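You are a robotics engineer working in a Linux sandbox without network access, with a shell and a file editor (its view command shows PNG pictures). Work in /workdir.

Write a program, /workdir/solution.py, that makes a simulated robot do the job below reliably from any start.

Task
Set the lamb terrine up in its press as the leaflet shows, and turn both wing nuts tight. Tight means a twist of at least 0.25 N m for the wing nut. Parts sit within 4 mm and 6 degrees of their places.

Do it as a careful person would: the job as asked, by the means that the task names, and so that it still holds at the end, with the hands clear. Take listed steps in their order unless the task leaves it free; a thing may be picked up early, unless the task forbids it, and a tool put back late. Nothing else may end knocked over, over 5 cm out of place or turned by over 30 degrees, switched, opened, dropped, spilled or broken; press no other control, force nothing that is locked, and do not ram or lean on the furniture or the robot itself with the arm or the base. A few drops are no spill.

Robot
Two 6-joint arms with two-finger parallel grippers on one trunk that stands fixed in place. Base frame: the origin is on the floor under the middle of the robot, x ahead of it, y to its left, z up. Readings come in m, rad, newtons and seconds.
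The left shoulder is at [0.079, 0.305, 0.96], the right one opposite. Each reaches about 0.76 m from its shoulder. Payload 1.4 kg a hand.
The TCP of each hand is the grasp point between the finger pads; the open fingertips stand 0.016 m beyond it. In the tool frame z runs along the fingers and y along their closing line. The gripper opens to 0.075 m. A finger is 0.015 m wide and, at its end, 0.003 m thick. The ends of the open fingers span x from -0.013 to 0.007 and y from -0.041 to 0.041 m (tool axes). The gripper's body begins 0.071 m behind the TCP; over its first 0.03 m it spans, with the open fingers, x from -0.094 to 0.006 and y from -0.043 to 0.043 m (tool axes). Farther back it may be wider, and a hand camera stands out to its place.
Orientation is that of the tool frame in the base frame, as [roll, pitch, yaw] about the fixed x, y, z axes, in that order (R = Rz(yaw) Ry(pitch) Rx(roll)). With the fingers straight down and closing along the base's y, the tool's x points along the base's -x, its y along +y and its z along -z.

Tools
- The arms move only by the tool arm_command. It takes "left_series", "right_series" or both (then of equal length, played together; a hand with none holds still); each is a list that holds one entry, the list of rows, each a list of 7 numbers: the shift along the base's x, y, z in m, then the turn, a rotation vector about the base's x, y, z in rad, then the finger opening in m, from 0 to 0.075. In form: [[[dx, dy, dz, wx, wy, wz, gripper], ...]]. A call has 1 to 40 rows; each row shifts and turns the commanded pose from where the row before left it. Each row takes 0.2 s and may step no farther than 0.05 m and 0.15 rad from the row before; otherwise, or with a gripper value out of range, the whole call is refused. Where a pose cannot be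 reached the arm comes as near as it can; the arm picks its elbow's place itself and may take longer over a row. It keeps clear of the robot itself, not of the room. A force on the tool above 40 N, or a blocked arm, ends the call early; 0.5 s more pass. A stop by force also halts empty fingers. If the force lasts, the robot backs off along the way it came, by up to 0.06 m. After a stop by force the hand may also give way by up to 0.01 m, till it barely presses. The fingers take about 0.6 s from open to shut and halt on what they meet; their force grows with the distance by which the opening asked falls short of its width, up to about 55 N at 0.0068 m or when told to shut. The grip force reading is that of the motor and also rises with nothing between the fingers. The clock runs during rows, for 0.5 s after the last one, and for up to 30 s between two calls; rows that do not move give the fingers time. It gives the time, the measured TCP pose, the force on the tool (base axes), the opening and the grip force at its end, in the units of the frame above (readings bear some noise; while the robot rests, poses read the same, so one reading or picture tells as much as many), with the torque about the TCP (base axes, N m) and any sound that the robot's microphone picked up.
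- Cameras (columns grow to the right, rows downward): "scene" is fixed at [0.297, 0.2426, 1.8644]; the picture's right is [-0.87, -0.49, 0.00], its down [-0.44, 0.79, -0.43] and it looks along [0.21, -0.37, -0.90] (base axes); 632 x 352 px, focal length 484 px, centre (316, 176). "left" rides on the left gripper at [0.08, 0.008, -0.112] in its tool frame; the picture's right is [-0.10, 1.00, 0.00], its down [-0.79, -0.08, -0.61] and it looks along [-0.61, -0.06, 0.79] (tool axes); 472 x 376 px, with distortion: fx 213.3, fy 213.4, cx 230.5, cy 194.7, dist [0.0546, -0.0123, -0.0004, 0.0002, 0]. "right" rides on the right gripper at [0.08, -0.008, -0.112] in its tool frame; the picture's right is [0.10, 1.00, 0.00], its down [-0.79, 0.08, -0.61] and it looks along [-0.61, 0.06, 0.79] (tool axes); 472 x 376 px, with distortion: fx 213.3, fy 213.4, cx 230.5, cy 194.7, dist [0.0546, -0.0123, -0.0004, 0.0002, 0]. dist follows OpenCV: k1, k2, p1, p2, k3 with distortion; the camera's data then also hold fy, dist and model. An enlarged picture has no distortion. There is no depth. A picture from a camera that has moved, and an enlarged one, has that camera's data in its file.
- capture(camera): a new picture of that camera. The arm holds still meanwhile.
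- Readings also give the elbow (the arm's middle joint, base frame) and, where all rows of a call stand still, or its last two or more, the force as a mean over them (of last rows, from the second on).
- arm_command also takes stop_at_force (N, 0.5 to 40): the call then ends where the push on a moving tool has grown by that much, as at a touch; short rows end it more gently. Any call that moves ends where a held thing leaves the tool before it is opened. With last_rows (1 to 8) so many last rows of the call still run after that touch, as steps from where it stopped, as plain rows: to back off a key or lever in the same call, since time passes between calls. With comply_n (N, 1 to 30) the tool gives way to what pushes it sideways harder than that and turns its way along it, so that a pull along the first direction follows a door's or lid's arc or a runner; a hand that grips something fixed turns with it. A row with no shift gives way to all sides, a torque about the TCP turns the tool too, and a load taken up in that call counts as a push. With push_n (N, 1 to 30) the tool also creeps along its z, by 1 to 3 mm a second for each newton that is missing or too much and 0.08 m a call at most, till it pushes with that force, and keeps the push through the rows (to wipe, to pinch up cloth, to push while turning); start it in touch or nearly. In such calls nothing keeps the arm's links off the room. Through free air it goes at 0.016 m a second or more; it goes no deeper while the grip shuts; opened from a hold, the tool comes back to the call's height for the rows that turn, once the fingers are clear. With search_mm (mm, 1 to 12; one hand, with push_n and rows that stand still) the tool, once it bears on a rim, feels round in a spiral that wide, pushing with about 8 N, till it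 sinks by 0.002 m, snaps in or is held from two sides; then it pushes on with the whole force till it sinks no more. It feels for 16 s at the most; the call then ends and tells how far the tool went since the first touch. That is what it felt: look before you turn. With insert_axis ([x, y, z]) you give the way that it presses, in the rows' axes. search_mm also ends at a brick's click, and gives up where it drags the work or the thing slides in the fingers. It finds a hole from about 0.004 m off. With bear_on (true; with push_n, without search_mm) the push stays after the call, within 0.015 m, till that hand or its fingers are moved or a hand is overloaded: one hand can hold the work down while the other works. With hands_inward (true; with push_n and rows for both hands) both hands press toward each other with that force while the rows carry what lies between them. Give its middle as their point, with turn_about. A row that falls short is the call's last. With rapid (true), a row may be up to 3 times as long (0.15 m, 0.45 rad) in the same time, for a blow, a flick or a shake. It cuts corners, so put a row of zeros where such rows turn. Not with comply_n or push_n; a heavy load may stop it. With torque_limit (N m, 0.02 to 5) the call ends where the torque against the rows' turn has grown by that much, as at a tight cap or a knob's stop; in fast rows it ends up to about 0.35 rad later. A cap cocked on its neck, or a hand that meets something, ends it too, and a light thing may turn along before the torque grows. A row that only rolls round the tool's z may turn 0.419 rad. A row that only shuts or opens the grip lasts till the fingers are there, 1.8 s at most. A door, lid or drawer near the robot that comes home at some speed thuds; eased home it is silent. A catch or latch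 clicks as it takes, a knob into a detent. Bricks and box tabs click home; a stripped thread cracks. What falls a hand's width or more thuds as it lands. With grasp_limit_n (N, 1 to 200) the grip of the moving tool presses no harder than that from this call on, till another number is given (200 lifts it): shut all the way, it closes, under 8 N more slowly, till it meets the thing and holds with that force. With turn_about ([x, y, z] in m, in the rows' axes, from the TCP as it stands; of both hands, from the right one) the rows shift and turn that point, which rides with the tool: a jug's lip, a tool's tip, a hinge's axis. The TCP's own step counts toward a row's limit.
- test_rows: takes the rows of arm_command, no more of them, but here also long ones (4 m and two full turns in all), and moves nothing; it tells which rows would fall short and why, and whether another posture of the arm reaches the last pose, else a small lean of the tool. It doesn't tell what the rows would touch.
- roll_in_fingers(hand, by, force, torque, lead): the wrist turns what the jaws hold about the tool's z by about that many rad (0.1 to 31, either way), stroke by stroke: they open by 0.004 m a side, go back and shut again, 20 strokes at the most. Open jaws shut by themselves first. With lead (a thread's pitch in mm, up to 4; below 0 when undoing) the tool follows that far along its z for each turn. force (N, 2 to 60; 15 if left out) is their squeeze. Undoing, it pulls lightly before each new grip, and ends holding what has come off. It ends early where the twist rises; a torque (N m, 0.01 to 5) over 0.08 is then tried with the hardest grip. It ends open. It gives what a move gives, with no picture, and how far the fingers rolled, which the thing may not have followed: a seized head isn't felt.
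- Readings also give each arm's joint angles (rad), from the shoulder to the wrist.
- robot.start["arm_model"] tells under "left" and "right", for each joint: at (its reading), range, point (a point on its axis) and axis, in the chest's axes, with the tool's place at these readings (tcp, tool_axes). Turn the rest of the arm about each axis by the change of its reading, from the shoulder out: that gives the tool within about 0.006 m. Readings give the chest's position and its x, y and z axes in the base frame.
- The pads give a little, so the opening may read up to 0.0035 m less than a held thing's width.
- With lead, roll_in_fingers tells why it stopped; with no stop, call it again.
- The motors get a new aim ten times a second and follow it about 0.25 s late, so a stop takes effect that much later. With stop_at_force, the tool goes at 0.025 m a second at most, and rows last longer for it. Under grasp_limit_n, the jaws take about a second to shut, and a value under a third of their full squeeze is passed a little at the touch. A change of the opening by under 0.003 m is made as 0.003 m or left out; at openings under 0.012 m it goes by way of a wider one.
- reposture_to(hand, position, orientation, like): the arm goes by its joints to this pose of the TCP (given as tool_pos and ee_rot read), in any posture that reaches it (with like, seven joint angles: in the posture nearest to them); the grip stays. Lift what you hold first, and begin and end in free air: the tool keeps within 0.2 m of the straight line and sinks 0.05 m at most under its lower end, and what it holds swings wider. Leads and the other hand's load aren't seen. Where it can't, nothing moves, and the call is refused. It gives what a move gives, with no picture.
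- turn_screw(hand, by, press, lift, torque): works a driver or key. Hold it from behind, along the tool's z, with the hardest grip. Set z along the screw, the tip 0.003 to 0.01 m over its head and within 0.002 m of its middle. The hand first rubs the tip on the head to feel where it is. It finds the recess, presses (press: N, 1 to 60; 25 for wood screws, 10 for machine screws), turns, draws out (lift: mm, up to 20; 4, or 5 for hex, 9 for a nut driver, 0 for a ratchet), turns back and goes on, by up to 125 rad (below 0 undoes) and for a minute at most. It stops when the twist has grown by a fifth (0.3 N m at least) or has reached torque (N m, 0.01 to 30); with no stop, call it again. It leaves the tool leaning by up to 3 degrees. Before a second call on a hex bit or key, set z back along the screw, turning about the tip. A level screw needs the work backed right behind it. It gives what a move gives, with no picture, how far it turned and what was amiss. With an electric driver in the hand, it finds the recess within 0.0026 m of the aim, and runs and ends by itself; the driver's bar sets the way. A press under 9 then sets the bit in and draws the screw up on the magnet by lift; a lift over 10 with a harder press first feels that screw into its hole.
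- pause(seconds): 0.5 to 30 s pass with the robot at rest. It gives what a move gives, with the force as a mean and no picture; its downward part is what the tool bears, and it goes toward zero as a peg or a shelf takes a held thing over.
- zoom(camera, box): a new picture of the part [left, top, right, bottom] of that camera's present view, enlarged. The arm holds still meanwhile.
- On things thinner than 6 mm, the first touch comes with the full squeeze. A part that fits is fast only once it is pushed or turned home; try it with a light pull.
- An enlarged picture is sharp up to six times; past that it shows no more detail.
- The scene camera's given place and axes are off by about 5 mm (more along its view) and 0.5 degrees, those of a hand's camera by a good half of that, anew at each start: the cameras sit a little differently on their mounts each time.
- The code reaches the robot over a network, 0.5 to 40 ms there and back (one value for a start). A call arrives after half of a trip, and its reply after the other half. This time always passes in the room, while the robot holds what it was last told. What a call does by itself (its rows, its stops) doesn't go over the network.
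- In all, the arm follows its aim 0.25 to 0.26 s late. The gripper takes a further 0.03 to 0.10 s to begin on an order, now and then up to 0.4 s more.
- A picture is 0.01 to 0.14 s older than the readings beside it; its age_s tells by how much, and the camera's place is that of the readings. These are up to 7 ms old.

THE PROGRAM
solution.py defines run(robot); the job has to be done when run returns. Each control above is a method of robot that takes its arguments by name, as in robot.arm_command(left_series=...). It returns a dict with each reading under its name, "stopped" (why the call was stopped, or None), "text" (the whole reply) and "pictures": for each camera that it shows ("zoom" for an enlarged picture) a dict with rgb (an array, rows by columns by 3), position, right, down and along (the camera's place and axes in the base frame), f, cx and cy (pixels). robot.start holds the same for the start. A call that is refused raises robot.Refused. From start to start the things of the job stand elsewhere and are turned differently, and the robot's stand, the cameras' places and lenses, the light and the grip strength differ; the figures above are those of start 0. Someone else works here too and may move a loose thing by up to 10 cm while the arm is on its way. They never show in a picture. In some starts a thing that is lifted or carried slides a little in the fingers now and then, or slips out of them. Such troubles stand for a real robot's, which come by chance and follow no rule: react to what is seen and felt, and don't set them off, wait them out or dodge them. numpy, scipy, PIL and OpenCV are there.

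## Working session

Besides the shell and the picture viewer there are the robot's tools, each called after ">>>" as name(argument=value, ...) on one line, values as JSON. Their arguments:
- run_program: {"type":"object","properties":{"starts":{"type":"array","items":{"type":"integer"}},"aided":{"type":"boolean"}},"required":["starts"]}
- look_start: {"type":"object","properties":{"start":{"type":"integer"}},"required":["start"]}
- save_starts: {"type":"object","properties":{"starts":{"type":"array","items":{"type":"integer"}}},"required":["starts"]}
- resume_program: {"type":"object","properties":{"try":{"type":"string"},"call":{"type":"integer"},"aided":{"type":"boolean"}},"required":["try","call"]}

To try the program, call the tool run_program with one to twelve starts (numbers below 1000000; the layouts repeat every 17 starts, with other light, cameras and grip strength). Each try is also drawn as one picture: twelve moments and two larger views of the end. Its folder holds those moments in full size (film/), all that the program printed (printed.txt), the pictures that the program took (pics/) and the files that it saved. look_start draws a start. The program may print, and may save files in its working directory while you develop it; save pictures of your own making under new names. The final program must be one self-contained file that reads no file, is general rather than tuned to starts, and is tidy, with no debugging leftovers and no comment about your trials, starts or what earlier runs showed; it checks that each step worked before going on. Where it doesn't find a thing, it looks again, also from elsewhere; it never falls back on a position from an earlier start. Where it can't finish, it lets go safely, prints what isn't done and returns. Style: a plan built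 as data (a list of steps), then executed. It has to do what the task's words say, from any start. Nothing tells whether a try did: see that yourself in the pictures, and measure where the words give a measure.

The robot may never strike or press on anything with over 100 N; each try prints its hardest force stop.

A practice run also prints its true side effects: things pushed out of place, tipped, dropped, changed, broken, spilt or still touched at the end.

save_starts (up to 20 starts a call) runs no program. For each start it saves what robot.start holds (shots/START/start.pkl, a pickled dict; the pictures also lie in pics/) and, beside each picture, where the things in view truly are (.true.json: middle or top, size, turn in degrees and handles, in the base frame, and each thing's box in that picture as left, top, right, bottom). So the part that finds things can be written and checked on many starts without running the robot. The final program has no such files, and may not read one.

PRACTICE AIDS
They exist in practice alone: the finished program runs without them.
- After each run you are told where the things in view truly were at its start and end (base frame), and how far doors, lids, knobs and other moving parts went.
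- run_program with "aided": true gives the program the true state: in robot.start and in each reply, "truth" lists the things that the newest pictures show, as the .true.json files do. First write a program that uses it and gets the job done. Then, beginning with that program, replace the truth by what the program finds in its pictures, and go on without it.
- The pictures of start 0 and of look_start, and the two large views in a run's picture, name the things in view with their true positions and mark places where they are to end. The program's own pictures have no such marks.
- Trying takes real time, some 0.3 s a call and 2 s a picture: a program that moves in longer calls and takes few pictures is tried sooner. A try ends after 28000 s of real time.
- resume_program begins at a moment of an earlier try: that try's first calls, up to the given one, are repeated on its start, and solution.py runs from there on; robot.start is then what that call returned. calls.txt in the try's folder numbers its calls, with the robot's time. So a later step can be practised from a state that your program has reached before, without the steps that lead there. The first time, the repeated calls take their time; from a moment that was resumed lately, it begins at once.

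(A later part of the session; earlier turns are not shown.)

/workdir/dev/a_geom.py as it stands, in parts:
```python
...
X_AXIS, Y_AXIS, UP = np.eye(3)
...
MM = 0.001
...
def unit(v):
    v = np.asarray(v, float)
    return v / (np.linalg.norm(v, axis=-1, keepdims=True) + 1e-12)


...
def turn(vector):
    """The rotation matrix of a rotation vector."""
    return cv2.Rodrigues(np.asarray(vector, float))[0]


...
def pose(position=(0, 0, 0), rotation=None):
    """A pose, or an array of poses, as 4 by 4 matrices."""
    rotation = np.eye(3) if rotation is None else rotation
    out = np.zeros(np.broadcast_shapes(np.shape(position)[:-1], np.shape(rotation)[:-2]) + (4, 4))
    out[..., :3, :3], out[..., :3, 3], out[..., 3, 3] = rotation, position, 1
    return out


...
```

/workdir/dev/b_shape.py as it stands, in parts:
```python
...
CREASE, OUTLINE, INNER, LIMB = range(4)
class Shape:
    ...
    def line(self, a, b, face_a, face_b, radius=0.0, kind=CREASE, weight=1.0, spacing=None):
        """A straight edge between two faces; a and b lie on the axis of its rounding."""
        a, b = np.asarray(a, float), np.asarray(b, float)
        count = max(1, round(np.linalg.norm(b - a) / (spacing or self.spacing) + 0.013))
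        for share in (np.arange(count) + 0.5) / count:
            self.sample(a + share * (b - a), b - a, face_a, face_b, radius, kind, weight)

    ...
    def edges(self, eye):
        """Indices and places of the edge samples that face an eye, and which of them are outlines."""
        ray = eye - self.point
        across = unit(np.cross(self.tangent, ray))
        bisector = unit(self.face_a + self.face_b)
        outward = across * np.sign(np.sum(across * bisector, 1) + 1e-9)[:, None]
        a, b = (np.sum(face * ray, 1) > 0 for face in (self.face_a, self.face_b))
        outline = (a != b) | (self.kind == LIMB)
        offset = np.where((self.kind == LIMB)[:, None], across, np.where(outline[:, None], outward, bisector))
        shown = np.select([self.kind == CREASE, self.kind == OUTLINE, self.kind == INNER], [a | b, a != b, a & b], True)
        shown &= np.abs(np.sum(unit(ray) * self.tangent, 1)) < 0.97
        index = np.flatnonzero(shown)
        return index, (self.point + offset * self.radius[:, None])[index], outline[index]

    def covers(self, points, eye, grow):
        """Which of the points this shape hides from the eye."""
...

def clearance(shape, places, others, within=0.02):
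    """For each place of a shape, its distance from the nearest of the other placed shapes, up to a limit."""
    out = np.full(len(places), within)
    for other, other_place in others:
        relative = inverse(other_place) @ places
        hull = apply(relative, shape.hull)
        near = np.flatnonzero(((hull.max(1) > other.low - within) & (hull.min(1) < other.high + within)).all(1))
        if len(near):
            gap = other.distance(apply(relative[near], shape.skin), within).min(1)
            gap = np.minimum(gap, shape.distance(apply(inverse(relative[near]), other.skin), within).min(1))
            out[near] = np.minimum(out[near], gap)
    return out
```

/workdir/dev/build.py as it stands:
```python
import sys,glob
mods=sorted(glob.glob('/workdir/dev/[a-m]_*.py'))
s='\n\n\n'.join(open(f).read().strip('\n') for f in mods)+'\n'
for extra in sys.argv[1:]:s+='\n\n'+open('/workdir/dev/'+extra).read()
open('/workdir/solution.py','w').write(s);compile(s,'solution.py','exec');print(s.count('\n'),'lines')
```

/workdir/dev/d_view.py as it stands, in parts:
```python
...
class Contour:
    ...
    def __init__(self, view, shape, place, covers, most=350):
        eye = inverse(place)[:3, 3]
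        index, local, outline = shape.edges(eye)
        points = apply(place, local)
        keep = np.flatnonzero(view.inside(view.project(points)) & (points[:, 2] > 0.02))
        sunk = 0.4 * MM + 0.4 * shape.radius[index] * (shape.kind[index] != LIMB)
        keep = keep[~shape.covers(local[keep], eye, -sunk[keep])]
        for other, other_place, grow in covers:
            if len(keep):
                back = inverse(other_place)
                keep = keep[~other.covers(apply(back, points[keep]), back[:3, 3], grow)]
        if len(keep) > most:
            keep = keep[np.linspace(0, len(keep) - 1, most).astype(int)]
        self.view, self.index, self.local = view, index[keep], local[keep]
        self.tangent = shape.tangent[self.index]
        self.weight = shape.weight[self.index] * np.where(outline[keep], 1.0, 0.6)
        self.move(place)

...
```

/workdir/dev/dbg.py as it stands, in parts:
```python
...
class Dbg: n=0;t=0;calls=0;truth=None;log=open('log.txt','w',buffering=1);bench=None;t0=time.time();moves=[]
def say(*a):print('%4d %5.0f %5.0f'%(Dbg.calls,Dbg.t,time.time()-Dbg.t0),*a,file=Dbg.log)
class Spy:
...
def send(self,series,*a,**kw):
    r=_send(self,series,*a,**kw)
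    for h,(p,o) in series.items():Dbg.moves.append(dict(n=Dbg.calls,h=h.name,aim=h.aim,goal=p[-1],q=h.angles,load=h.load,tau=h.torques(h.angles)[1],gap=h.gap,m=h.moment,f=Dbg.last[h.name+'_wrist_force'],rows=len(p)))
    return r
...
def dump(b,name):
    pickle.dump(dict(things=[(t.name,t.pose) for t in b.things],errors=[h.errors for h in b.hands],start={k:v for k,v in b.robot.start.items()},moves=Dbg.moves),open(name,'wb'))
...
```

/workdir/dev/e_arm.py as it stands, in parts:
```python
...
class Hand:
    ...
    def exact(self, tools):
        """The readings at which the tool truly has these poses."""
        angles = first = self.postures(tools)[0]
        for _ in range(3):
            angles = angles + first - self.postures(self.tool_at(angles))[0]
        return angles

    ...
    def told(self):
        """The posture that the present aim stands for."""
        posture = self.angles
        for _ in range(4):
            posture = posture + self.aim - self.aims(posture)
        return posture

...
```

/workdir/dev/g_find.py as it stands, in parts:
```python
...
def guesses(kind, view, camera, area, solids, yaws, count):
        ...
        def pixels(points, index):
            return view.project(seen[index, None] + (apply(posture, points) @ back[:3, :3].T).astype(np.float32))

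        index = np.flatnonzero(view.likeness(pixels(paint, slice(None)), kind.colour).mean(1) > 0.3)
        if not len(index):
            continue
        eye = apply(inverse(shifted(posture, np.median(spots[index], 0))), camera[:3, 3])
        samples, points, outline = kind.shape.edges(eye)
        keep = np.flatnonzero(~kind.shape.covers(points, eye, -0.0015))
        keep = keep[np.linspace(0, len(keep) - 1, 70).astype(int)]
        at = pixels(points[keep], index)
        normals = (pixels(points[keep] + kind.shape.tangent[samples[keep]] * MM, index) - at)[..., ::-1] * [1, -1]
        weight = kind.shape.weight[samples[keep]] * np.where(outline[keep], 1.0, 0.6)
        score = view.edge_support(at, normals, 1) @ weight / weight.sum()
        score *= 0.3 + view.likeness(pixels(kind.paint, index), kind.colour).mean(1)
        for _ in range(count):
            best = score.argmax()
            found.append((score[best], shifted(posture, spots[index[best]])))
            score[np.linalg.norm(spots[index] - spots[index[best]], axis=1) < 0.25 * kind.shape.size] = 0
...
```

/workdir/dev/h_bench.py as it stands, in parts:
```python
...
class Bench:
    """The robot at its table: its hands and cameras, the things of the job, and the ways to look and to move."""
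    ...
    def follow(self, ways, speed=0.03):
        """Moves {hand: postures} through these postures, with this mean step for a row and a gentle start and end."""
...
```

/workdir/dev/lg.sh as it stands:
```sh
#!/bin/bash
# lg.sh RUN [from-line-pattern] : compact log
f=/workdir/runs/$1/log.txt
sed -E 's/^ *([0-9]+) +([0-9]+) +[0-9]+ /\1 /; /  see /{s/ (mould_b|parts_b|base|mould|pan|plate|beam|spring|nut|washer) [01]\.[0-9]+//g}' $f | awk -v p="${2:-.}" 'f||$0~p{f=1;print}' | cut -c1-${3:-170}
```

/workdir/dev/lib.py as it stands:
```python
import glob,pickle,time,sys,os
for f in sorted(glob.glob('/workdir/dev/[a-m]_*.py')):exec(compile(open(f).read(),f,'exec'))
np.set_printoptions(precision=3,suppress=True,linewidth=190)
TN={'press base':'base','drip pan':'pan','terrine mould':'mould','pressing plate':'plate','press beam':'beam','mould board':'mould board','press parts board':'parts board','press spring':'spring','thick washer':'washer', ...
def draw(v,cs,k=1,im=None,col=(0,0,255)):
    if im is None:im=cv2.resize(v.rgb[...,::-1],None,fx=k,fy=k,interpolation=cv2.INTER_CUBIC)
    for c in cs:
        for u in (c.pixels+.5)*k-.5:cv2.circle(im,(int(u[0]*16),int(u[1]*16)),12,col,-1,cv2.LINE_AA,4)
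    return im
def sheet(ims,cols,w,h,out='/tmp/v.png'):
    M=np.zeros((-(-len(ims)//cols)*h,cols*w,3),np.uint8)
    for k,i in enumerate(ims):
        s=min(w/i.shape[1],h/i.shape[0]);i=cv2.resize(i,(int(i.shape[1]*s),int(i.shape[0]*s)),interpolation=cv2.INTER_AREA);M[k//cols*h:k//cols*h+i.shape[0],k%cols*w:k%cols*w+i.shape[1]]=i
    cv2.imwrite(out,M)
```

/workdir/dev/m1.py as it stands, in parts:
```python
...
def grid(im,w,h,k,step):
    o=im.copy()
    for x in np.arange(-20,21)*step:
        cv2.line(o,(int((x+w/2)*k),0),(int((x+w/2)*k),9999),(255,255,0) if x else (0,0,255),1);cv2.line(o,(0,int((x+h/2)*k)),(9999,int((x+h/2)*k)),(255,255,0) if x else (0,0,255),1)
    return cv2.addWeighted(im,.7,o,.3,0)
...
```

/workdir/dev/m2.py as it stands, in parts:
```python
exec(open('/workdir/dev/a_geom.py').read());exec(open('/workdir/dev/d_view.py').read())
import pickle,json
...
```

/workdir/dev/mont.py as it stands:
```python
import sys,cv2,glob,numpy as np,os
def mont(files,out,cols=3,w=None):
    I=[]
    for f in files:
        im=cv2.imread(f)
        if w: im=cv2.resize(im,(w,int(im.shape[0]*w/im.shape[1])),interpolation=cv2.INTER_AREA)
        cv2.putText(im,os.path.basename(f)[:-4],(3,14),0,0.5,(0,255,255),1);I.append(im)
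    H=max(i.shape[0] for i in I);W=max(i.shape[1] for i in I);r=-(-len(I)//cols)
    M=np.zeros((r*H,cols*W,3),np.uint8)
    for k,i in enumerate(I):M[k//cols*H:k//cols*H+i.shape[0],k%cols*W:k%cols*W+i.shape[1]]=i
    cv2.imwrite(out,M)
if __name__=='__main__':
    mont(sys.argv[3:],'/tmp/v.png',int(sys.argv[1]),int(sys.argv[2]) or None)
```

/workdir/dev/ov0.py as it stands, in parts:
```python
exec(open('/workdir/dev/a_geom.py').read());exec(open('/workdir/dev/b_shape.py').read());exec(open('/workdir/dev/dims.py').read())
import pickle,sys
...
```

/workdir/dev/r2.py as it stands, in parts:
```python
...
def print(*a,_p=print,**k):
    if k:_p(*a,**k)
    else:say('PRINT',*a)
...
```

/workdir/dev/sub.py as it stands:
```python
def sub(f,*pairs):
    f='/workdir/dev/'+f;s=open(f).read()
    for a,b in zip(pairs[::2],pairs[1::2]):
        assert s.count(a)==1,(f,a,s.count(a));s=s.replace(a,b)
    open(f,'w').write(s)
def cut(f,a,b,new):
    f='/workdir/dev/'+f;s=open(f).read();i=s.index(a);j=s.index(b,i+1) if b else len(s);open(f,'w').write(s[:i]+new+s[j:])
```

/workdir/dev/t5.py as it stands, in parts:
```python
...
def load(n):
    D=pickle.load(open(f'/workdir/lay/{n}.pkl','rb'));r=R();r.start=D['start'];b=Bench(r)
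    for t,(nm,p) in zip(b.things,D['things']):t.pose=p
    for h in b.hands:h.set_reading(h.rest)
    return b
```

```bash
cd /workdir/dev; ./lg.sh 019_start7 | grep -E "STEP|PRINT|END|STOPPED|STATE" | cut -c1-120; ./lg.sh 019_start7 "first washer" 150 | head -90
```

```text
0 STATE 0 call 0
0 STEP stand the base within reach True
167 STATE 1 call 167
167 STEP set the drip pan on the base False
210 STATE 2 call 210
210 STEP set the mould in the pan False
308 STATE 3 call 308
308 STEP lay the pressing plate on the terrine False
369 STATE 4 call 369
369 STEP lay the beam over the posts False
382 PRINT lay the beam over the posts: the beam can't be put down as it is held
382 STATE 5 call 382
382 STEP lay the beam over the posts 1
466 STATE 6 call 466
466 STEP put the first spring on False
520 STATE 7 call 520
520 STEP put the second spring on False
582 STATE 8 call 582
582 STEP put the first washer on False
680 PRINT put the first washer on: the washer doesn't go in
680 STATE 9 call 680
680 STEP put the first washer on 1
734 PRINT put the first washer on: the fingers missed the washer
734 STATE 10 call 734
734 STEP put the first washer on 2
766 PRINT put the first washer on: the fingers missed the washer
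766 PRINT Not done: put the first washer on; put the second washer on; start the first wing nut; start the second wing n
770 STATE 99 call 770
582 STEP put the first washer on False
582   misfit washer 441.3 -147.5
582   misfit washer 501.2 -147.5
582 inspect washer
586   see 169 right f1296 z1.3 *washer 0.93(8 10 1|0/0)
587 take washer
587 route washer
587    -> left lean 40 w24 [467 -145 758 t140 y141] to [427 288 898 t0 y92]
591   see 170 left f1278 z4.2 *washer 0.88(9 10 1|0/0)
593   see 171 left f1281 z1.9 *washer 0.88(9 10 1|0/0)
595   settle 1.5 -1.2 3.2 a0.3 > 2x > -0.2 0.1 -1.5 a0.4
597   see 172 left f1277 z1.1 *washer 0.89(9 10 1|0/0)
601   settle -2.8 0.9 -0.8 a0.5 > 4x > 0.3 0.1 -1.7 a0.2
602   shut [23.8]
604   see 173 left f1278 z0.4 *washer 0.99(8 10 1|1/1)
604 insert washer 1
604 line_up washer 1
605   settle -1.0 -1.6 1.6 a0.2 > 0x > -1.0 -1.6 1.6 a0.2
606   see 174 left f398 z4.2 *base 0.84(7 8 -0|0/0)
607   see 175 left f1278 z0.1 *washer 0.98(1 9 3|0/0)
607 aim_in washer 1
609   see 176 left f1062 z1.5 *washer 0.97(2 9 2|0/0)
610   settle 1.6 -1.5 4.5 a0.4 > 1x > 0.4 -1.0 -1.1 a0.1
612   see 177 left f1293 z0.4 *washer 0.96(2 9 2|1/0)
616   settle 1.4 -0.8 -0.7 a0.2 > 4x > -0.6 0.8 -0.6 a0.2
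621   settle -0.2 0.8 1.2 a0.3 > 4x > -0.4 0.4 -1.0 a0.3
623   see 178 left f1278 z0.6 *washer 0.93(1 10 2|1/1)
623   misfit washer 8.4 15.6
624   bear -0.2 dz [0.8]
624 rub left 0.0025 0
626   see 179 left f1278 z0.4 *washer 0.97(2 10 3|1/1)
626   misfit washer 9.3 15.8
627   bear -0.2 dz [0.33]
627 rub left 0.005 0
629   see 180 left f1278 z0.8 *washer 0.94(2 10 2|1/1)
629   misfit washer 10.1 15.1
629 aim_in washer 1
631   see 181 left f1222 z1.9 *washer 0.98(2 9 1|1/1)
631   settle 0.9 -0.7 -0.7 a0.3 > 0x > 0.9 -0.7 -0.7 a0.3
633   see 182 left f1260 z1.3 *washer 0.98(2 9 1|0/0)
634   settle 2.2 -0.8 5.2 a0.3 > 1x > 0.4 -0.6 0.1 a0.3
636   settle 0.9 -0.6 0.2 a0.3 > 1x > 0.1 -0.1 -0.4 a0.2
638   see 183 left f1293 z1.2 *washer 0.94(2 10 2|1/1)
638   misfit washer 7.0 15.2
639   bear -0.2 dz [0.55]
639 rub left 0.0025 0
641   see 184 left f1293 z1.0 *washer 0.97(2 9 2|0/0)
641   misfit washer 7.9 15.2
642   bear -0.2 dz [0.21]
642 rub left 0.005 0
644   see 185 left f1277 z0.4 *washer 0.97(2 9 2|1/1)
644   misfit washer 9.5 14.9
644 aim_in washer 1
646   see 186 left f1260 z2.0 *washer 0.75(1 9 1|1/1)
646   settle 0.2 -0.7 -1.8 a0.4 > 0x > 0.2 -0.7 -1.8 a0.4
648   see 187 left f1260 z2.8 *washer 0.92(1 10 2|0/0)
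649   settle 1.8 -0.4 5.7 a0.3 > 1x > -0.2 -0.3 0.8 a0.2
654   settle -0.4 -0.8 0.3 a0.3 > 4x > 0.3 -0.1 -0.3 a0.2
656   see 188 left f1293 z1.4 *washer 0.98(2 10 2|1/1)
656   misfit washer 5.8 15.4
657   bear -0.2 dz [0.76]
657 rub left 0.0025 0
659   see 189 left f1278 z1.3 *washer 0.96(2 10 2|1/1)
659   misfit washer 6.8 15.3
660   bear -0.2 dz [0.28]
660 rub left 0.005 0
662   see 190 left f1278 z1.8 *washer 0.95(0 10 2|1/1)
662   misfit washer 6.7 14.9
662 aim_in washer 1
664   see 191 left f1216 z1.6 *washer 0.90(1 10 1|1/1)
664   settle 1.2 0.5 -0.6 a0.5 > 0x > 1.2 0.5 -0.6 a0.5
666   see 192 left f1278 z1.3 *washer 0.87(1 9 2|1/0)
667   settle 1.5 0.0 4.5 a0.3 > 1x > 0.1 -0.3 -0.4 a0.3
672   settle 1.2 -0.6 1.0 a0.6 > 4x > -0.3 -0.2 -0.8 a0.1
674   see 193 left f1293 z1.1 *washer 0.89(1 9 2|1/1)
674   misfit washer 5.6 15.3
675   bear -0.2 dz [0.86]
675 rub left 0.0025 0
677   see 194 left f1277 z1.6 *washer 0.91(1 9 2|1/1)
677   misfit washer 4.9 15.1
678   bear -0.2 dz [0.6]
678 rub left 0.005 0
680   see 195 left f1277 z0.9 *washer 0.84(0 9 2|1/1)
680   misfit washer 4.5 14.7
680 PRINT put the first washer on: the washer doesn't go in
680 STATE 9 call 680
680 STEP put the first washer on 1
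680 free left
681   shut [23.4]
681 put_aside washer
```

```bash
cd /workdir/runs/019_start7; python /workdir/dev/mont.py 3 1500 see174.jpg see176.jpg see177.jpg see178.jpg see182.jpg see183.jpg
```

```text
(no output)
```

View /tmp/v.png

```text
read_image /tmp/v.png failed: ret.returncode=1, ret.stderr=b'convert: the picture is 4500x2388 pixels; each side may be at most 4096\n'
```

```bash
cd /workdir/runs/019_start7; python /workdir/dev/mont.py 3 500 see174.jpg see176.jpg see177.jpg see178.jpg see182.jpg see183.jpg
```

```text
(no output)
```

View /tmp/v.png

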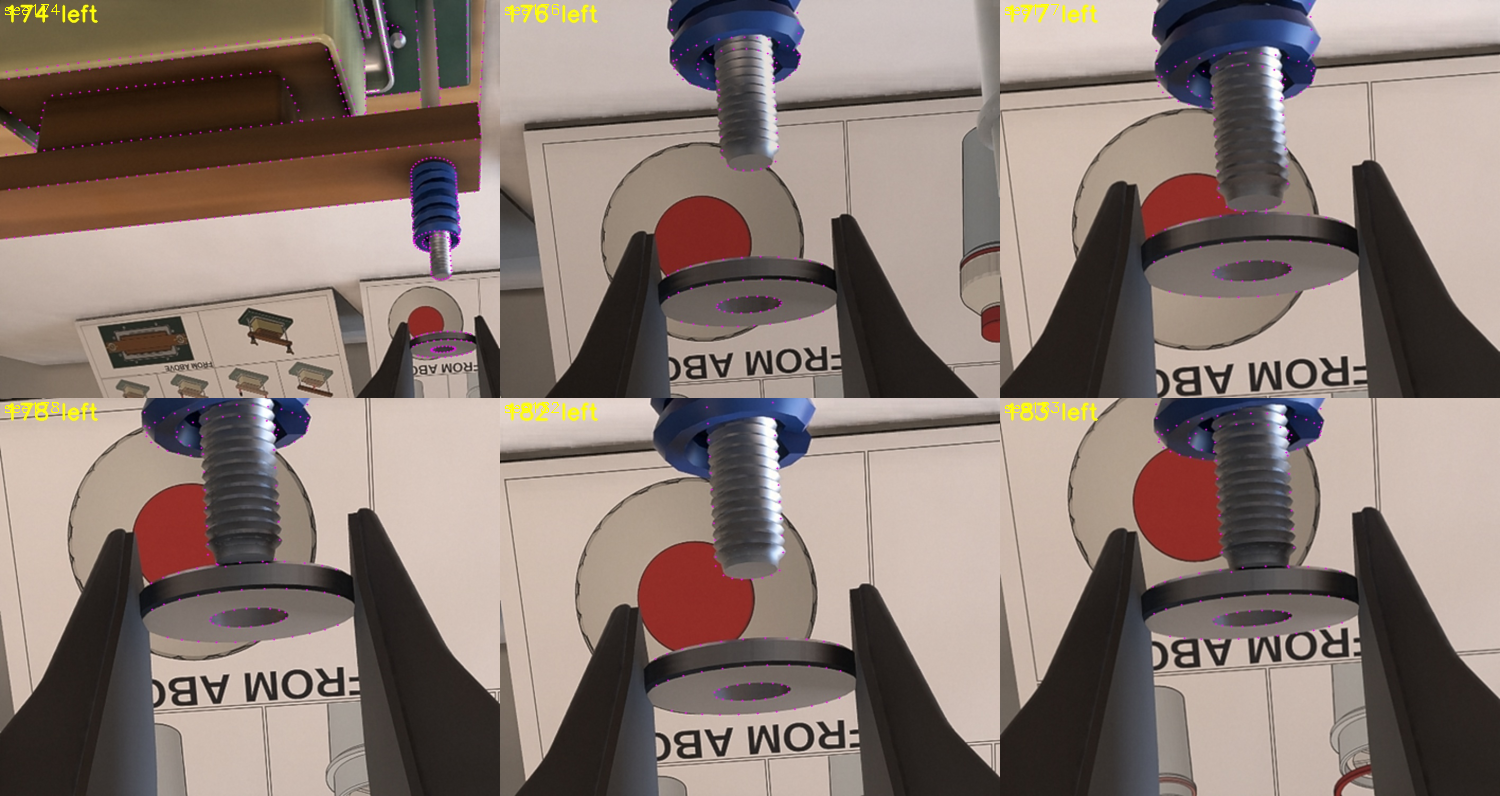

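```bash
cd /workdir/dev; cat > m14.py <<'E'
import pickle,numpy as np,glob
np.set_printoptions(precision=1,suppress=True,linewidth=200)
M=pickle.load(open('/workdir/runs/019_start7/moves.pkl','rb'))
M=[m for m in M if m['h']=='left' and 591<=m['n']<=622]
for a,b in zip(M,M[1:]):
    print(b['n'],'%2d'%b['rows'],'daim',' '.join('%6.1f'%v for v in (b['aim']-a['aim'])*1e3),'| dq',' '.join('%6.1f'%v for v in (b['q']-a['q'])*1e3),'| lag',' '.join('%5.1f'%v for v in (b['aim']-b['q'])*1e3))
E
python m14.py
```

```text
594  2 daim    0.0    1.2    6.5   -3.7   -2.1   -0.2 | dq   -1.6    0.8   -1.1   -1.7    0.7    0.3 | lag   0.3   1.5  17.6  -7.8  -4.7  -0.1
595  2 daim    0.5   -0.4    9.7   -3.5   -1.4   -0.4 | dq    0.4    4.7    5.8    1.4   -2.9   -5.2 | lag   0.3  -3.6  21.5 -12.7  -3.1   4.7
596  3 daim    2.8   68.4  -85.0   16.2   -1.9   -2.2 | dq    1.1   59.8  -73.2   15.2   -1.6   -1.4 | lag   2.0   5.0   9.7 -11.7  -3.4   3.9
598  2 daim    2.4    3.6   -7.3   -2.2   -0.8    2.3 | dq    1.9    5.9   -7.3   -3.0   -1.6    4.3 | lag   2.5   2.7   9.6 -10.9  -2.7   1.9
599  2 daim    0.1   -2.6    2.7   -2.4    2.4   -0.2 | dq   -0.1    3.6  -12.1    3.5    0.7   -0.5 | lag   2.7  -3.4  24.4 -16.8  -1.0   2.2
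600  2 daim    0.1   -5.3   12.2   -5.1    1.7    0.2 | dq    1.0   -1.6   10.0   -6.5   -0.9   -0.5 | lag   1.8  -7.2  26.6 -15.4   1.7   2.9
601  2 daim   -0.6   -4.1    4.1    0.2    2.3    0.6 | dq    0.3   -2.8    8.8   -8.0    0.4    1.1 | lag   1.0  -8.5  22.0  -7.1   3.6   2.4
602  2 daim    0.0    0.0    0.0    0.0    0.0    0.0 | dq   -0.8    1.7   -3.1    1.6    1.5    0.6 | lag   1.8 -10.2  25.1  -8.7   2.1   1.8
603  6 daim    1.4  -70.4  -24.8   88.5   -1.7    0.1 | dq    2.9  -62.5  -20.4   96.7   -3.6   -3.1 | lag   0.3 -18.1  20.7 -17.0   4.1   4.9
605 24 daim  783.8 -1113.1 1043.0   76.9  -36.2  -65.7 | dq  780.0 -1135.6 1062.4   72.4  -32.7  -56.3 | lag   4.1   4.5   1.3 -12.5   0.6  -4.6
608  4 daim   -0.6   16.0   38.4  -53.2   -1.7    1.3 | dq   -2.9   20.0   24.7  -53.5    2.5    1.7 | lag   6.3   0.5  15.0 -12.2  -3.6  -5.0
610  2 daim    4.3    2.5   10.2   -7.9   -3.7   -3.8 | dq    1.1    5.8   14.5  -12.2    0.1   -1.1 | lag   9.5  -2.9  10.6  -7.8  -7.3  -7.6
611  3 daim    0.3    9.0   21.0  -30.1   -0.1   -0.1 | dq    0.6   10.5   16.2  -27.7    1.1   -1.3 | lag   9.2  -4.3  15.4 -10.3  -8.5  -6.4
613  2 daim    3.4   -6.4    4.5    0.3   -4.8   -2.3 | dq    2.0   -0.8    4.0   -0.2   -0.9   -0.6 | lag  10.5  -9.9  15.8  -9.8 -12.4  -8.0
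614  2 daim    1.4   -4.6    1.3   -0.3   -3.0   -1.0 | dq    1.6   -5.1    6.0   -4.5   -8.5   -6.2 | lag  10.3  -9.3  11.1  -5.5  -6.9  -2.7
615  2 daim    0.1   -0.6   -3.4    3.2    3.8    4.0 | dq    0.6   -1.6    3.0   -3.3    1.1    4.9 | lag   9.8  -8.3   4.7   1.0  -4.3  -3.6
616  2 daim   -0.4    0.7   -5.8    5.8    2.8    0.1 | dq    3.2   -1.4   -2.0    3.5    0.5    0.6 | lag   6.3  -6.1   1.0   3.3  -1.9  -4.2
617  2 daim    0.0    2.7    5.9   -8.7   -0.0   -0.0 | dq   -0.4   -0.1    2.4   -5.3    0.5    0.1 | lag   6.7  -3.3   4.5  -0.1  -2.4  -4.3
618  2 daim   -2.7    4.1   -1.3    0.2    2.0   -0.5 | dq    0.5    1.3   -2.2    2.9   -0.4   -0.2 | lag   3.6  -0.5   5.4  -2.8   0.0  -4.6
619  2 daim   -2.9    3.1    0.5   -2.1    2.3   -0.3 | dq   -5.1    1.2    1.2   -0.6    9.5   -0.6 | lag   5.7   1.4   4.7  -4.3  -7.2  -4.3
620  2 daim    0.3    2.2   -0.4   -1.7   -5.4    0.1 | dq    0.7    2.2   -1.2    0.8   -4.6   -2.8 | lag   5.4   1.5   5.5  -6.7  -7.9  -1.4
621  2 daim   -0.1    0.5    0.6   -2.4   -1.6    2.3 | dq    3.6    3.6   -0.2    0.1   -7.0    0.5 | lag   1.6  -1.7   6.3  -9.2  -2.5   0.4
622  8 daim    0.8   19.9   36.7  -56.6    0.0   -0.0 | dq   -0.2    8.3   16.8  -66.2    0.1   -0.0 | lag   2.6   9.9  26.3   0.5  -2.6   0.4
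```

```bash
cd /workdir/dev; cat > r4.py <<'E'
WALL=2000
def run(robot):
    spy=Spy(robot);b=Bench(spy);h=b.hands[0]
    tool=pose((0.43,0.25,0.95),turn(Y_AXIS*-0.5)@h.chain.down)
    b.follow({h:np.linspace(h.angles,h.exact(tool),8)})
    base=h.told();out=[]
    def go(q,tag,n=1):
        b.send({h:([q]*n,0.075)});d=Dbg.last
        out.append((tag,h.aim.copy(),h.angles.copy(),np.array(d['left_joint angles']),np.array(d['left_tool_pos']),np.array(d['left_ee_rot']),np.array(d['left_wrist_force'])))
    for i in range(5):go(base,'still')
    for j in (0,1,2,3,4):
        q=base.copy()
        for s,n in ((1,10),(-1,16),(1,6)):
            for i in range(n):
                q[j]+=s*(0.004 if j in(1,2,3) else 0.0025);go(q.copy(),'j%d'%j)
    pickle.dump(out,open('out.pkl','wb'));say(Dbg.last['text'])
E
python build.py dbg.py r4.py
```

```text
2608 lines
```

>>> run_program(starts=[7], aided=true)

```text
start 7: the program ran to its end; ended at 120 s after 166 calls; force stops 0; side effects: none; picture: runs/020_start7/film.png
truly, at the start (base frame, m): press base middle [0.684, 0.059, 0.816], turned -88.0 degrees; drip pan middle [0.52, 0.215, 0.748], turned -90.0 degrees; terrine mould middle [0.405, 0.22, 0.77], turned -90.0 degrees; pressing plate middle [0.465, 0.073, 0.758], turned 0.0 degrees; press beam middle [0.533, -0.125, 0.748], turned -90.0 degrees; press spring middle [0.582, 0.023, 0.745], turned 1.0 degrees; thick washer middle [0.465, -0.16, 0.749], turned 90.0 degrees; press spring middle [0.486, -0.035, 0.755], turned 49.0 degrees; thick washer middle [0.465, -0.22, 0.749], turned 90.0 degrees; wing nut middle [0.578, -0.17, 0.738], turned 91.0 degrees; wing nut middle [0.393, -0.032, 0.748], turned -13.0 degrees; spout cap middle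 [0.392, 0.46, 0.748], turned 90.0 degrees; mixing wheel middle [0.392, 0.375, 0.754], turned 90.0 degrees; drying board middle [0.437, 0.42, 0.739], turned -90.0 degrees; shaker lid middle [0.477, 0.468, 0.766], turned 90.0 degrees; sealing ring middle [0.477, 0.375, 0.75], turned 90.0 degrees
truly, at the end (base frame, m): press base middle [0.684, 0.059, 0.816], turned -88.0 degrees; drip pan middle [0.52, 0.215, 0.748], turned -90.0 degrees; terrine mould middle [0.405, 0.22, 0.77], turned -90.0 degrees; pressing plate middle [0.465, 0.073, 0.758], turned 0.0 degrees; press beam middle [0.533, -0.125, 0.748], turned -90.0 degrees; press spring middle [0.582, 0.023, 0.745], turned 1.0 degrees; thick washer middle [0.465, -0.16, 0.749], turned 90.0 degrees; press spring middle [0.486, -0.035, 0.755], turned 49.0 degrees; thick washer middle [0.465, -0.22, 0.749], turned 90.0 degrees; wing nut middle [0.578, -0.17, 0.738], turned 91.0 degrees; wing nut middle [0.393, -0.032, 0.748], turned -13.0 degrees; mould board middle [0.465, 0.175, 0.735], turned -90.0 degrees; mixing wheel middle [0.392, 0.375, 0.754], turned 90.0 degrees; sealing ring middle [0.477, 0.375, 0.75], turned 90.0 degrees; shaker beaker middle [0.58, 0.37, 0.796], turned -90.0 degrees; drying board middle [0.437, 0.42, 0.739], turned -90.0 degrees
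```

```bash
cd /workdir/dev; cat > m15.py <<'E'
import pickle,numpy as np,matplotlib;matplotlib.use('Agg');import matplotlib.pyplot as P
np.set_printoptions(precision=4,suppress=True,linewidth=200)
O=pickle.load(open('/workdir/runs/020_start7/out.pkl','rb'))
for o in O[:5]:print(o[3],o[4],o[5],o[6])
aim=np.array([o[1] for o in O]);q=np.array([o[2] for o in O]);d=np.array([o[3] for o in O])[:,[0,1,3,4,5,6]]
f,ax=P.subplots(6,1,figsize=(14,11))
for j in range(6):
    s=np.sign(np.corrcoef(q[:,j],d[:,j])[0,1])
    ax[j].plot((aim[:,j]-aim[0,j])*1e3,'k');ax[j].plot((q[:,j]-aim[0,j])*1e3,'r.-');ax[j].plot((s*(d[:,j]-d[:,j].mean())+q[:,j].mean()-aim[0,j])*1e3,'b.-',alpha=.5);ax[j].grid()
P.tight_layout();P.savefig('/tmp/v.png',dpi=80)
E
python m15.py
```

```text
Traceback (most recent call last):
  File "/workdir/dev/m15.py", line 1, in <module>
    import pickle,numpy as np,matplotlib;matplotlib.use('Agg');import matplotlib.pyplot as P
    ^^^^^^^^^^^^^^^^^^^^^^^^^^^^^^^^^^^^
ModuleNotFoundError: No module named 'matplotlib'
```

View /tmp/v.png

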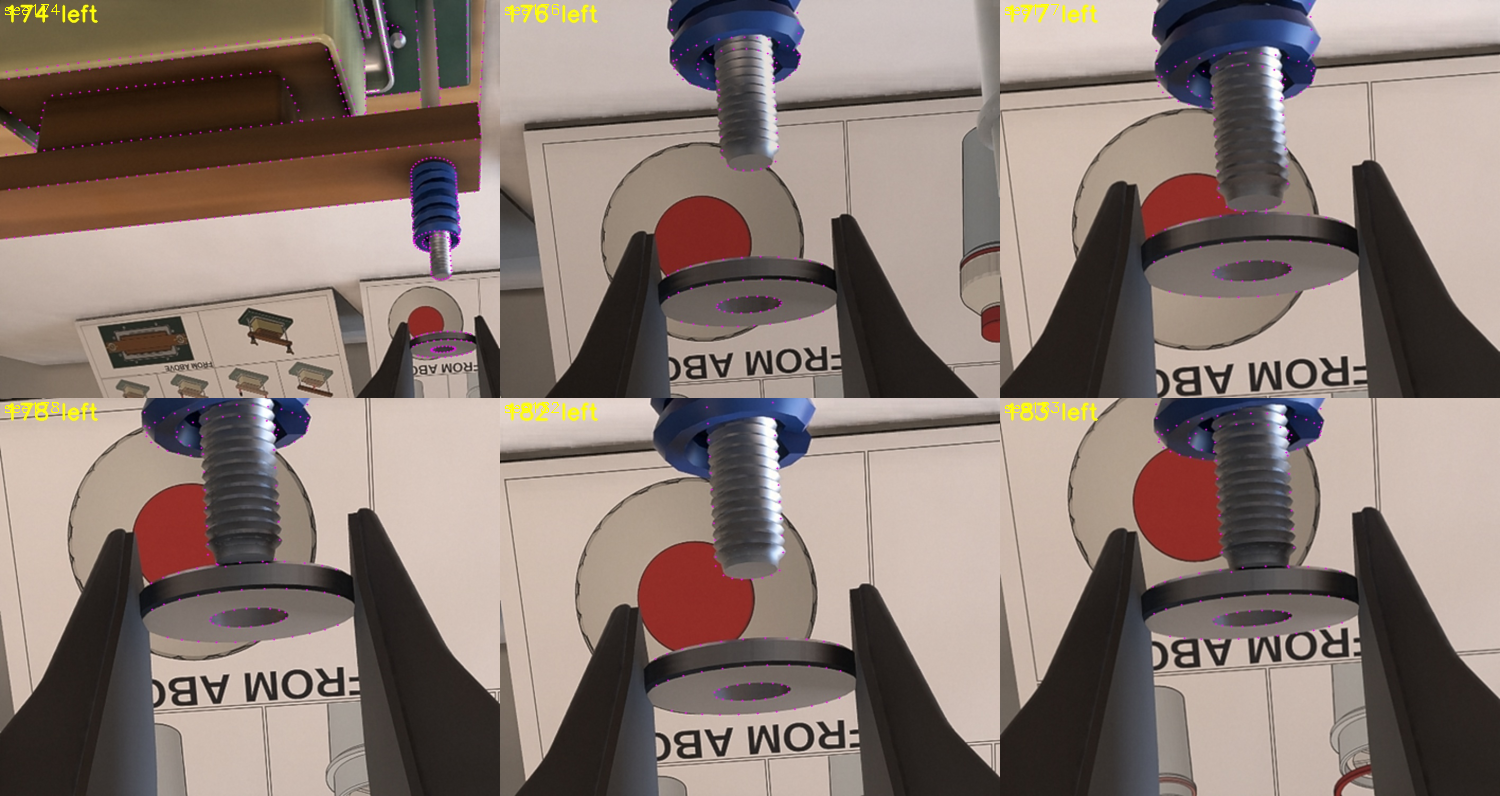

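```bash
cd /workdir/dev; cat > plot.py <<'E'
import numpy as np,cv2
COL=[(0,0,0),(0,0,255),(255,0,0),(0,150,0),(200,0,200),(0,150,200)]
def panel(curves,w=1100,h=130,title='',x=None):
    im=np.full((h,w,3),255,np.uint8);lo=min(np.nanmin(c) for c in curves);hi=max(np.nanmax(c) for c in curves)+1e-9
    for c,col in zip(curves,COL):
        xs=np.linspace(0,1,len(c)) if x is None else (x-x.min())/np.ptp(x)
        p=np.c_[40+xs*(w-50),h-6-(np.array(c)-lo)/(hi-lo)*(h-12)].astype(np.int32);cv2.polylines(im,[p],False,col,1,cv2.LINE_AA)
        if col!=COL[0]:
            for u in p:cv2.circle(im,tuple(int(v) for v in u),1,col,-1)
    cv2.putText(im,'%.3g'%hi,(0,12),0,.4,(0,0,0));cv2.putText(im,'%.3g'%lo,(0,h-4),0,.4,(0,0,0));cv2.putText(im,title,(0,h//2),0,.45,(0,100,0));im[-1]=128;return im
def show(ps):cv2.imwrite('/tmp/v.png',np.vstack(ps))
E
cat > m15.py <<'E'
import pickle;from plot import *
np.set_printoptions(precision=4,suppress=True,linewidth=200)
O=pickle.load(open('/workdir/runs/020_start7/out.pkl','rb'))
for o in O[:5]:print(o[3],o[4],o[5],o[6])
aim=np.array([o[1] for o in O]);q=np.array([o[2] for o in O]);d=np.array([o[3] for o in O])[:,[0,1,3,4,5,6]];ps=[]
for j in range(6):
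    s=np.sign(np.corrcoef(q[:,j],d[:,j])[0,1])
    ps.append(panel([(aim[:,j]-aim[0,j])*1e3,(q[:,j]-aim[0,j])*1e3,(s*(d[:,j]-d[:,j].mean())+q[:,j].mean()-aim[0,j])*1e3],title='j%d'%(j+1)))
show(ps)
E
python m15.py
```

```text
[0.145 0.098 0.    1.868 0.672 1.639 0.127] [0.4298 0.2514 0.9522] [-3.138  0.508 -3.141] [0.3 0.4 0.1]
[0.145 0.098 0.    1.868 0.672 1.639 0.127] [0.4298 0.2514 0.9522] [-3.138  0.508 -3.141] [ 0.   1.7 -0.1]
[0.145 0.098 0.    1.868 0.672 1.639 0.127] [0.4298 0.2513 0.9522] [-3.138  0.508 -3.141] [-0.3  0.4 -0.3]
[0.145 0.098 0.    1.868 0.672 1.639 0.127] [0.4298 0.2513 0.9522] [-3.138  0.508 -3.141] [-0.2  0.8 -0.6]
[0.145 0.098 0.    1.868 0.672 1.639 0.127] [0.4298 0.2513 0.9522] [-3.138  0.508 -3.141] [0.7 1.2 0.8]
```

View /tmp/v.png

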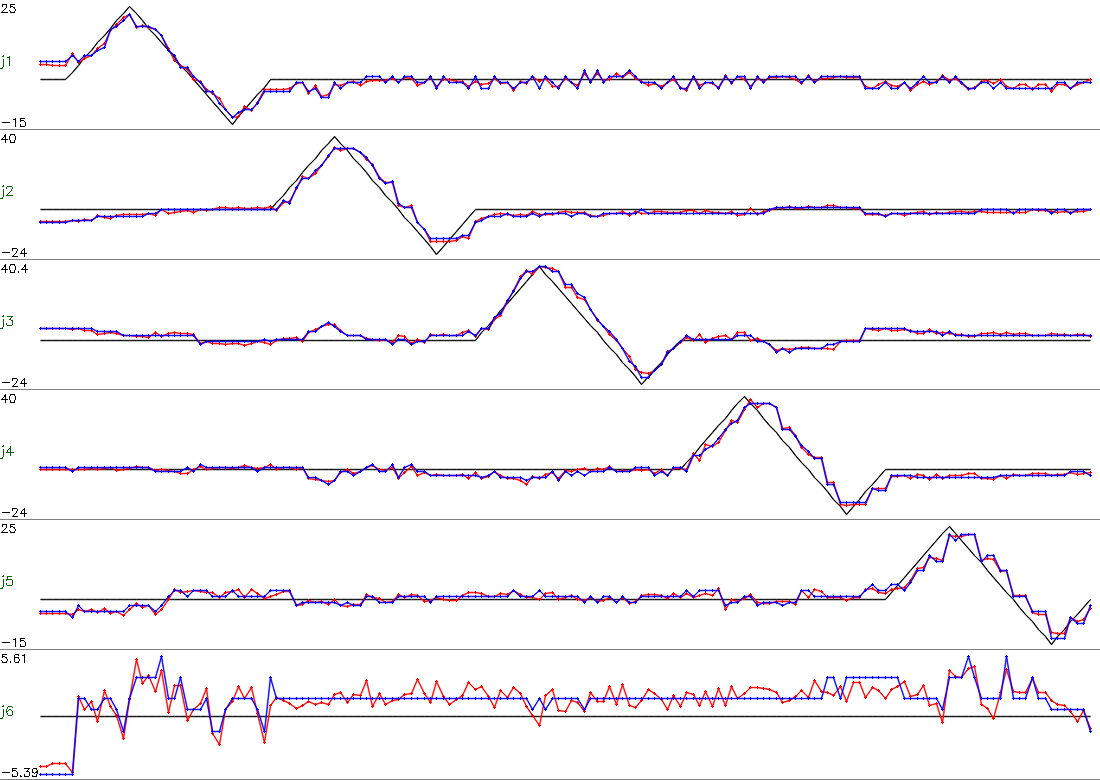

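```bash
cd /workdir/dev; for s in 1 3 7 10 12; do echo "== $s"; ./lg.sh 019_start$s | grep -E "insert|aim_in|rub|misfit|PRINT|let_go" | awk '/insert/{printf "\n%s:",$3;f=1;next} !f{next} /aim_in/{printf " A";next} /rub/{printf " r";next} /misfit/{printf " %s/%s",$4,$5;next} /let_go/{printf " L";next} /PRINT/{printf " FAIL";f=0}' | sed -E 's/ [0-9]{2,3}\.[0-9]\/-[0-9.]+//g' | cut -c1-260; echo; done
```

```text
== 1

pan: A 5.9/7.5 r 7.8/8.6 r 8.1/8.4 A 1.3/5.3 r 0.7/0.2 1.5/0.3 1.5/0.3 1.5/0.3 L 0.7/0.8
mould: A 1.8/5.3 r 2.9/5.5 r 4.6/5.9 A 2.0/5.3 r 3.0/5.7 r 1.7/0.6 1.1/1.8 1.1/1.8 1.1/1.8 L 1.4/1.2
plate: A 1.4/14.5 r 3.9/14.8 r 6.8/15.3 A 2.0/14.5 r 0.9/5.4 1.1/1.9 1.1/1.9 1.1/1.9 L 0.5/1.3
beam: A 1.3/51.9 2.0/2.7 2.0/2.7 2.0/2.7 L 2.9/2.7
spring: A 2.7/38.3 3.5/0.6 3.5/0.6 3.5/0.6 L 3.5/-0.9 FAIL
spring: A 0.7/41.4 r 0.6/41.9 r 0.5/41.8 A 0.8/41.8 r 0.6/42.0 r 0.7/41.8 A 0.7/42.2 r 0.6/42.5 r 0.6/42.1 A 0.6/42.5 r 0.7/42.5 r 0.7/42.0 FAIL
spring: A 2.0/36.5 2.2/0.4 2.2/0.4 2.2/0.4 L 0.8/-0.0
spring: A 1.7/45.1 r 2.2/45.3 r 4.4/44.8 A 1.2/44.6 r 1.4/45.2 r 3.6/44.4 A 1.2/43.9 r 1.6/44.2 r 3.2/43.9 A 1.4/42.7 r 1.8/43.1 r 3.7/42.6 FAIL
spring: A 2.6/43.9 r 3.0/44.1 r 5.4/43.3 A 1.3/43.2 r 2.0/43.9 r 3.7/43.3 A 1.0/43.1 r 1.6/43.6 r 5.2/42.8 A 1.5/42.6 r 2.5/42.9 r 6.6/34.9 8.2/2.3 8.2/2.3 8.2/2.3 L 8.4/2.0 FAIL

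== 3

pan: A 1.1/0.6 0.8/0.6 0.8/0.6 0.8/0.6 L 1.2/0.7
mould: A 1.0/-0.1 0.7/0.0 0.7/0.0 0.7/0.0 L 1.5/-0.1
plate: A 1.2/7.1 0.6/1.6 0.6/1.6 0.6/1.6 L 1.3/4.2 FAIL
plate: A 3.7/14.8 r 6.2/14.7 r 10.8/15.2 A 1.0/6.5 0.6/1.8 0.6/1.8 0.6/1.8 L 1.7/2.6
beam: A 0.3/50.8 0.2/2.6 0.2/2.6 0.2/2.6 L 0.3/2.4
spring: A 1.8/45.1 r 2.1/45.4 r 5.9/44.7 A 0.8/44.4 r 1.1/44.8 r 3.2/39.3 1.1/0.4 1.1/0.4 1.1/0.4 L 0.8/-1.0
spring: A 1.8/43.4 r 2.3/44.1 r 2.7/44.1 A 1.2/43.7 r 1.5/44.0 r 2.5/44.0 A 1.5/43.8 r 1.7/44.3 r 3.1/44.3 A 0.8/44.0 r 1.3/44.5 r 2.3/44.4 FAIL
spring: A 2.4/44.0 r 2.6/44.3 r 2.9/42.5 A 1.4/43.0 r 3.9/44.6 r 6.2/43.7 A 1.0/42.6 r 2.2/44.8 r 4.6/43.4 A 2.4/42.9 r 3.4/44.7 r 4.6/43.1 FAIL
spring: A 2.1/38.7 2.7/3.3 r 2.8/3.1 r 3.1/3.2 r L 3.4/1.4 FAIL

== 7

pan: A 1.5/6.1 r 1.9/1.0 2.2/1.0 2.2/1.0 2.2/1.0 L 1.7/1.0
mould: A 2.7/5.4 r 3.1/5.4 r 2.4/5.2 A 2.1/5.2 r 2.7/5.1 r 4.7/5.5 A 0.9/0.3 1.0/0.2 1.0/0.2 1.0/0.2 L 0.7/0.3
plate: A 1.7/15.2 r 3.9/14.4 r 4.7/14.5 A 1.9/6.3 1.8/2.6 1.8/2.6 1.8/2.6 L 2.4/1.6 FAIL
beam: A 1.1/54.6 1.6/1.6 1.6/1.6 1.6/1.6 L 1.4/1.0
spring: A 2.9/37.7 3.2/0.3 3.2/0.3 3.2/0.3 L 2.7/-0.1
spring: A 5.4/44.9 r 5.1/45.4 r 5.6/45.2 A 0.6/36.4 1.4/0.7 1.4/0.7 1.4/0.7 L 1.7/-1.7
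washer: A 8.4/15.6 r 9.3/15.8 r 10.1/15.1 A 7.0/15.2 r 7.9/15.2 r 9.5/14.9 A 5.8/15.4 r 6.8/15.3 r 6.7/14.9 A 5.6/15.3 r 4.9/15.1 r 4.5/14.7 FAIL

== 10

pan: A 0.2/0.3 0.5/0.1 0.5/0.1 0.5/0.1 L 1.0/1.5
mould: A 0.6/0.5 0.3/0.4 0.3/0.4 0.3/0.4 L 0.3/0.6
plate: A 1.1/9.6 1.9/1.7 1.9/1.7 1.9/1.7 L 0.8/0.9
beam: A 1.2/51.3 1.3/2.1 1.3/2.1 1.3/2.1 L 1.5/1.7
spring: A 1.3/42.3 r 2.4/42.6 r 5.3/41.9 A 0.6/41.9 r 0.7/42.3 r 2.6/38.1 1.7/-0.1 1.7/-0.1 1.7/-0.1 L 2.1/1.0
spring: A 1.8/45.5 r 3.8/44.9 r 4.9/35.7 5.8/34.3 r 5.6/34.3 r 5.5/34.4 r L 5.2/34.9 FAIL
spring: A 1.4/35.9 3.9/16.2 r 3.5/16.2 r 2.6/16.2 r L 4.9/16.2 FAIL
spring: A 0.7/35.1 2.3/15.0 r 1.9/15.1 r 1.9/15.0 r L 2.0/13.0 FAIL

== 12

pan: A 0.9/5.4 r 0.9/1.7 1.0/2.0 1.0/2.0 1.0/2.0 L 0.8/1.9
mould: A 2.9/5.6 r 3.3/6.1 r 6.3/5.6 A 1.8/0.8 1.3/1.1 1.3/1.1 1.3/1.1 L 1.7/1.0
plate: A 2.5/14.0 r 0.9/9.7 0.3/1.8 0.3/1.8 0.3/1.8 L 0.9/3.0
beam: A 1.1/53.8 0.3/2.3 0.3/2.3 0.3/2.3 L 1.0/2.5
spring: A 2.8/43.7 r 2.7/43.7 r 5.0/43.0 A 0.7/34.5 1.0/1.1 1.0/1.1 1.0/1.1 L 1.4/1.3
spring: A 2.1/35.4 1.0/14.5 r 1.2/14.3 r 1.1/14.4 r L 4.0/13.8 FAIL
spring: A 0.8/40.9 r 1.0/41.3 r 0.7/40.9 A 1.2/40.7 r 0.9/41.0 r 0.4/40.6 A 1.7/40.6 r 2.3/41.0 r 3.0/41.1 A 1.1/40.6 r 0.5/40.9 r 1.6/40.6 FAIL
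spring: A 0.3/43.9 r 0.7/44.2 r 1.3/44.0 A 0.9/44.1 r 1.0/39.8 2.1/25.3 r 2.1/25.3 r 2.0/25.2 r L 1.6/22.9 FAIL
```

```bash
cd /workdir/dev; cat m12.py | head -30; python - <<'E'
from sub import *
sub('b_shape.py','''        index = np.flatnonzero(shown)
        return index, (self.point + offset * self.radius[:, None])[index], outline[index]
''','''        points, index = self.point + offset * self.radius[:, None], np.flatnonzero(shown)
        index = index[~self.hides(points[index], eye, 0.4 * MM + 0.4 * (self.radius * (self.kind != LIMB))[index])]
        return index, points[index], outline[index]

    def hides(self, points, eye, sunk):
        """Which of its own edge points the shape hides from the eye."""
        return self.covers(points, eye, -sunk)
''','''def clearance(shape''','''class Coil(Shape):
    """A round wire along a path."""

    def __init__(self, path, radius):
        super().__init__(1)
        self.path, self.wire = path, radius
        for a, b in zip(path[::2], path[2::2]):
            for sign in (1, -1):
                self.line(a, b, UP, UP, sign * radius, LIMB)

    def hides(self, points, eye, sunk):
        rays = unit(eye - points)
        ahead = rays @ self.path.T - np.sum(rays * points, 1, keepdims=True)
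        apart_squared = np.sum((self.path - points[:, None]) ** 2, 2) - ahead ** 2
        return ((ahead > 0) & (apart_squared < (0.85 * self.wire) ** 2)).any(1)


def clearance(shape''')
sub('d_view.py','''        sunk = 0.4 * MM + 0.4 * shape.radius[index] * (shape.kind[index] != LIMB)
        keep = keep[~shape.covers(local[keep], eye, -sunk[keep])]
''','')
sub('g_find.py','''        keep = np.flatnonzero(~kind.shape.covers(points, eye, -0.0015))
        keep = keep[np.linspace(0, len(keep) - 1, 70).astype(int)]
''','''        keep = np.linspace(0, len(samples) - 1, 70).astype(int)
''')
E
```

```text
exec(open('/workdir/dev/lib.py').read())
K=make_kinds();L=[]
for f in sorted(glob.glob('/workdir/runs/019_*/look*.pkl')):
    d=pickle.load(open(f,'rb'))
    for i,t in enumerate(d['things']):
        if t[0]=='spring' and t[3] and d['f']>900 and d['tool'] is not None:
            c=apply(t[1],K['spring'].shape.middle);L.append((f,i,np.degrees(np.arccos(abs(unit(c)@t[1][:3,2]))),d['f']/c[2]/1e3,d['gap'],t[4]))
pickle.dump(L,open('/tmp/springs.pkl','wb'));print(len(L))
S=sorted([l for l in L if l[4]>.025],key=lambda l:-l[2]);ims=[]
for l in S[:24:3]:
    d=pickle.load(open(l[0],'rb'));v=View(cv2.imdecode(d['png'],1),d['f'],d['centre'],d['cast']);print(l[0][13:],l[2:])
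    w=v.part(apply(d['things'][l[1]][1],K['spring'].shape.hull*1.15-[0,0,.002]));im=(255*(w.rgb[...,::-1]/255.)**.55).astype(np.uint8);ims.append(cv2.resize(im,None,fx=4,fy=4,interpolation=cv2.INTER_CUBIC))
sheet(ims,4,480,560)
```

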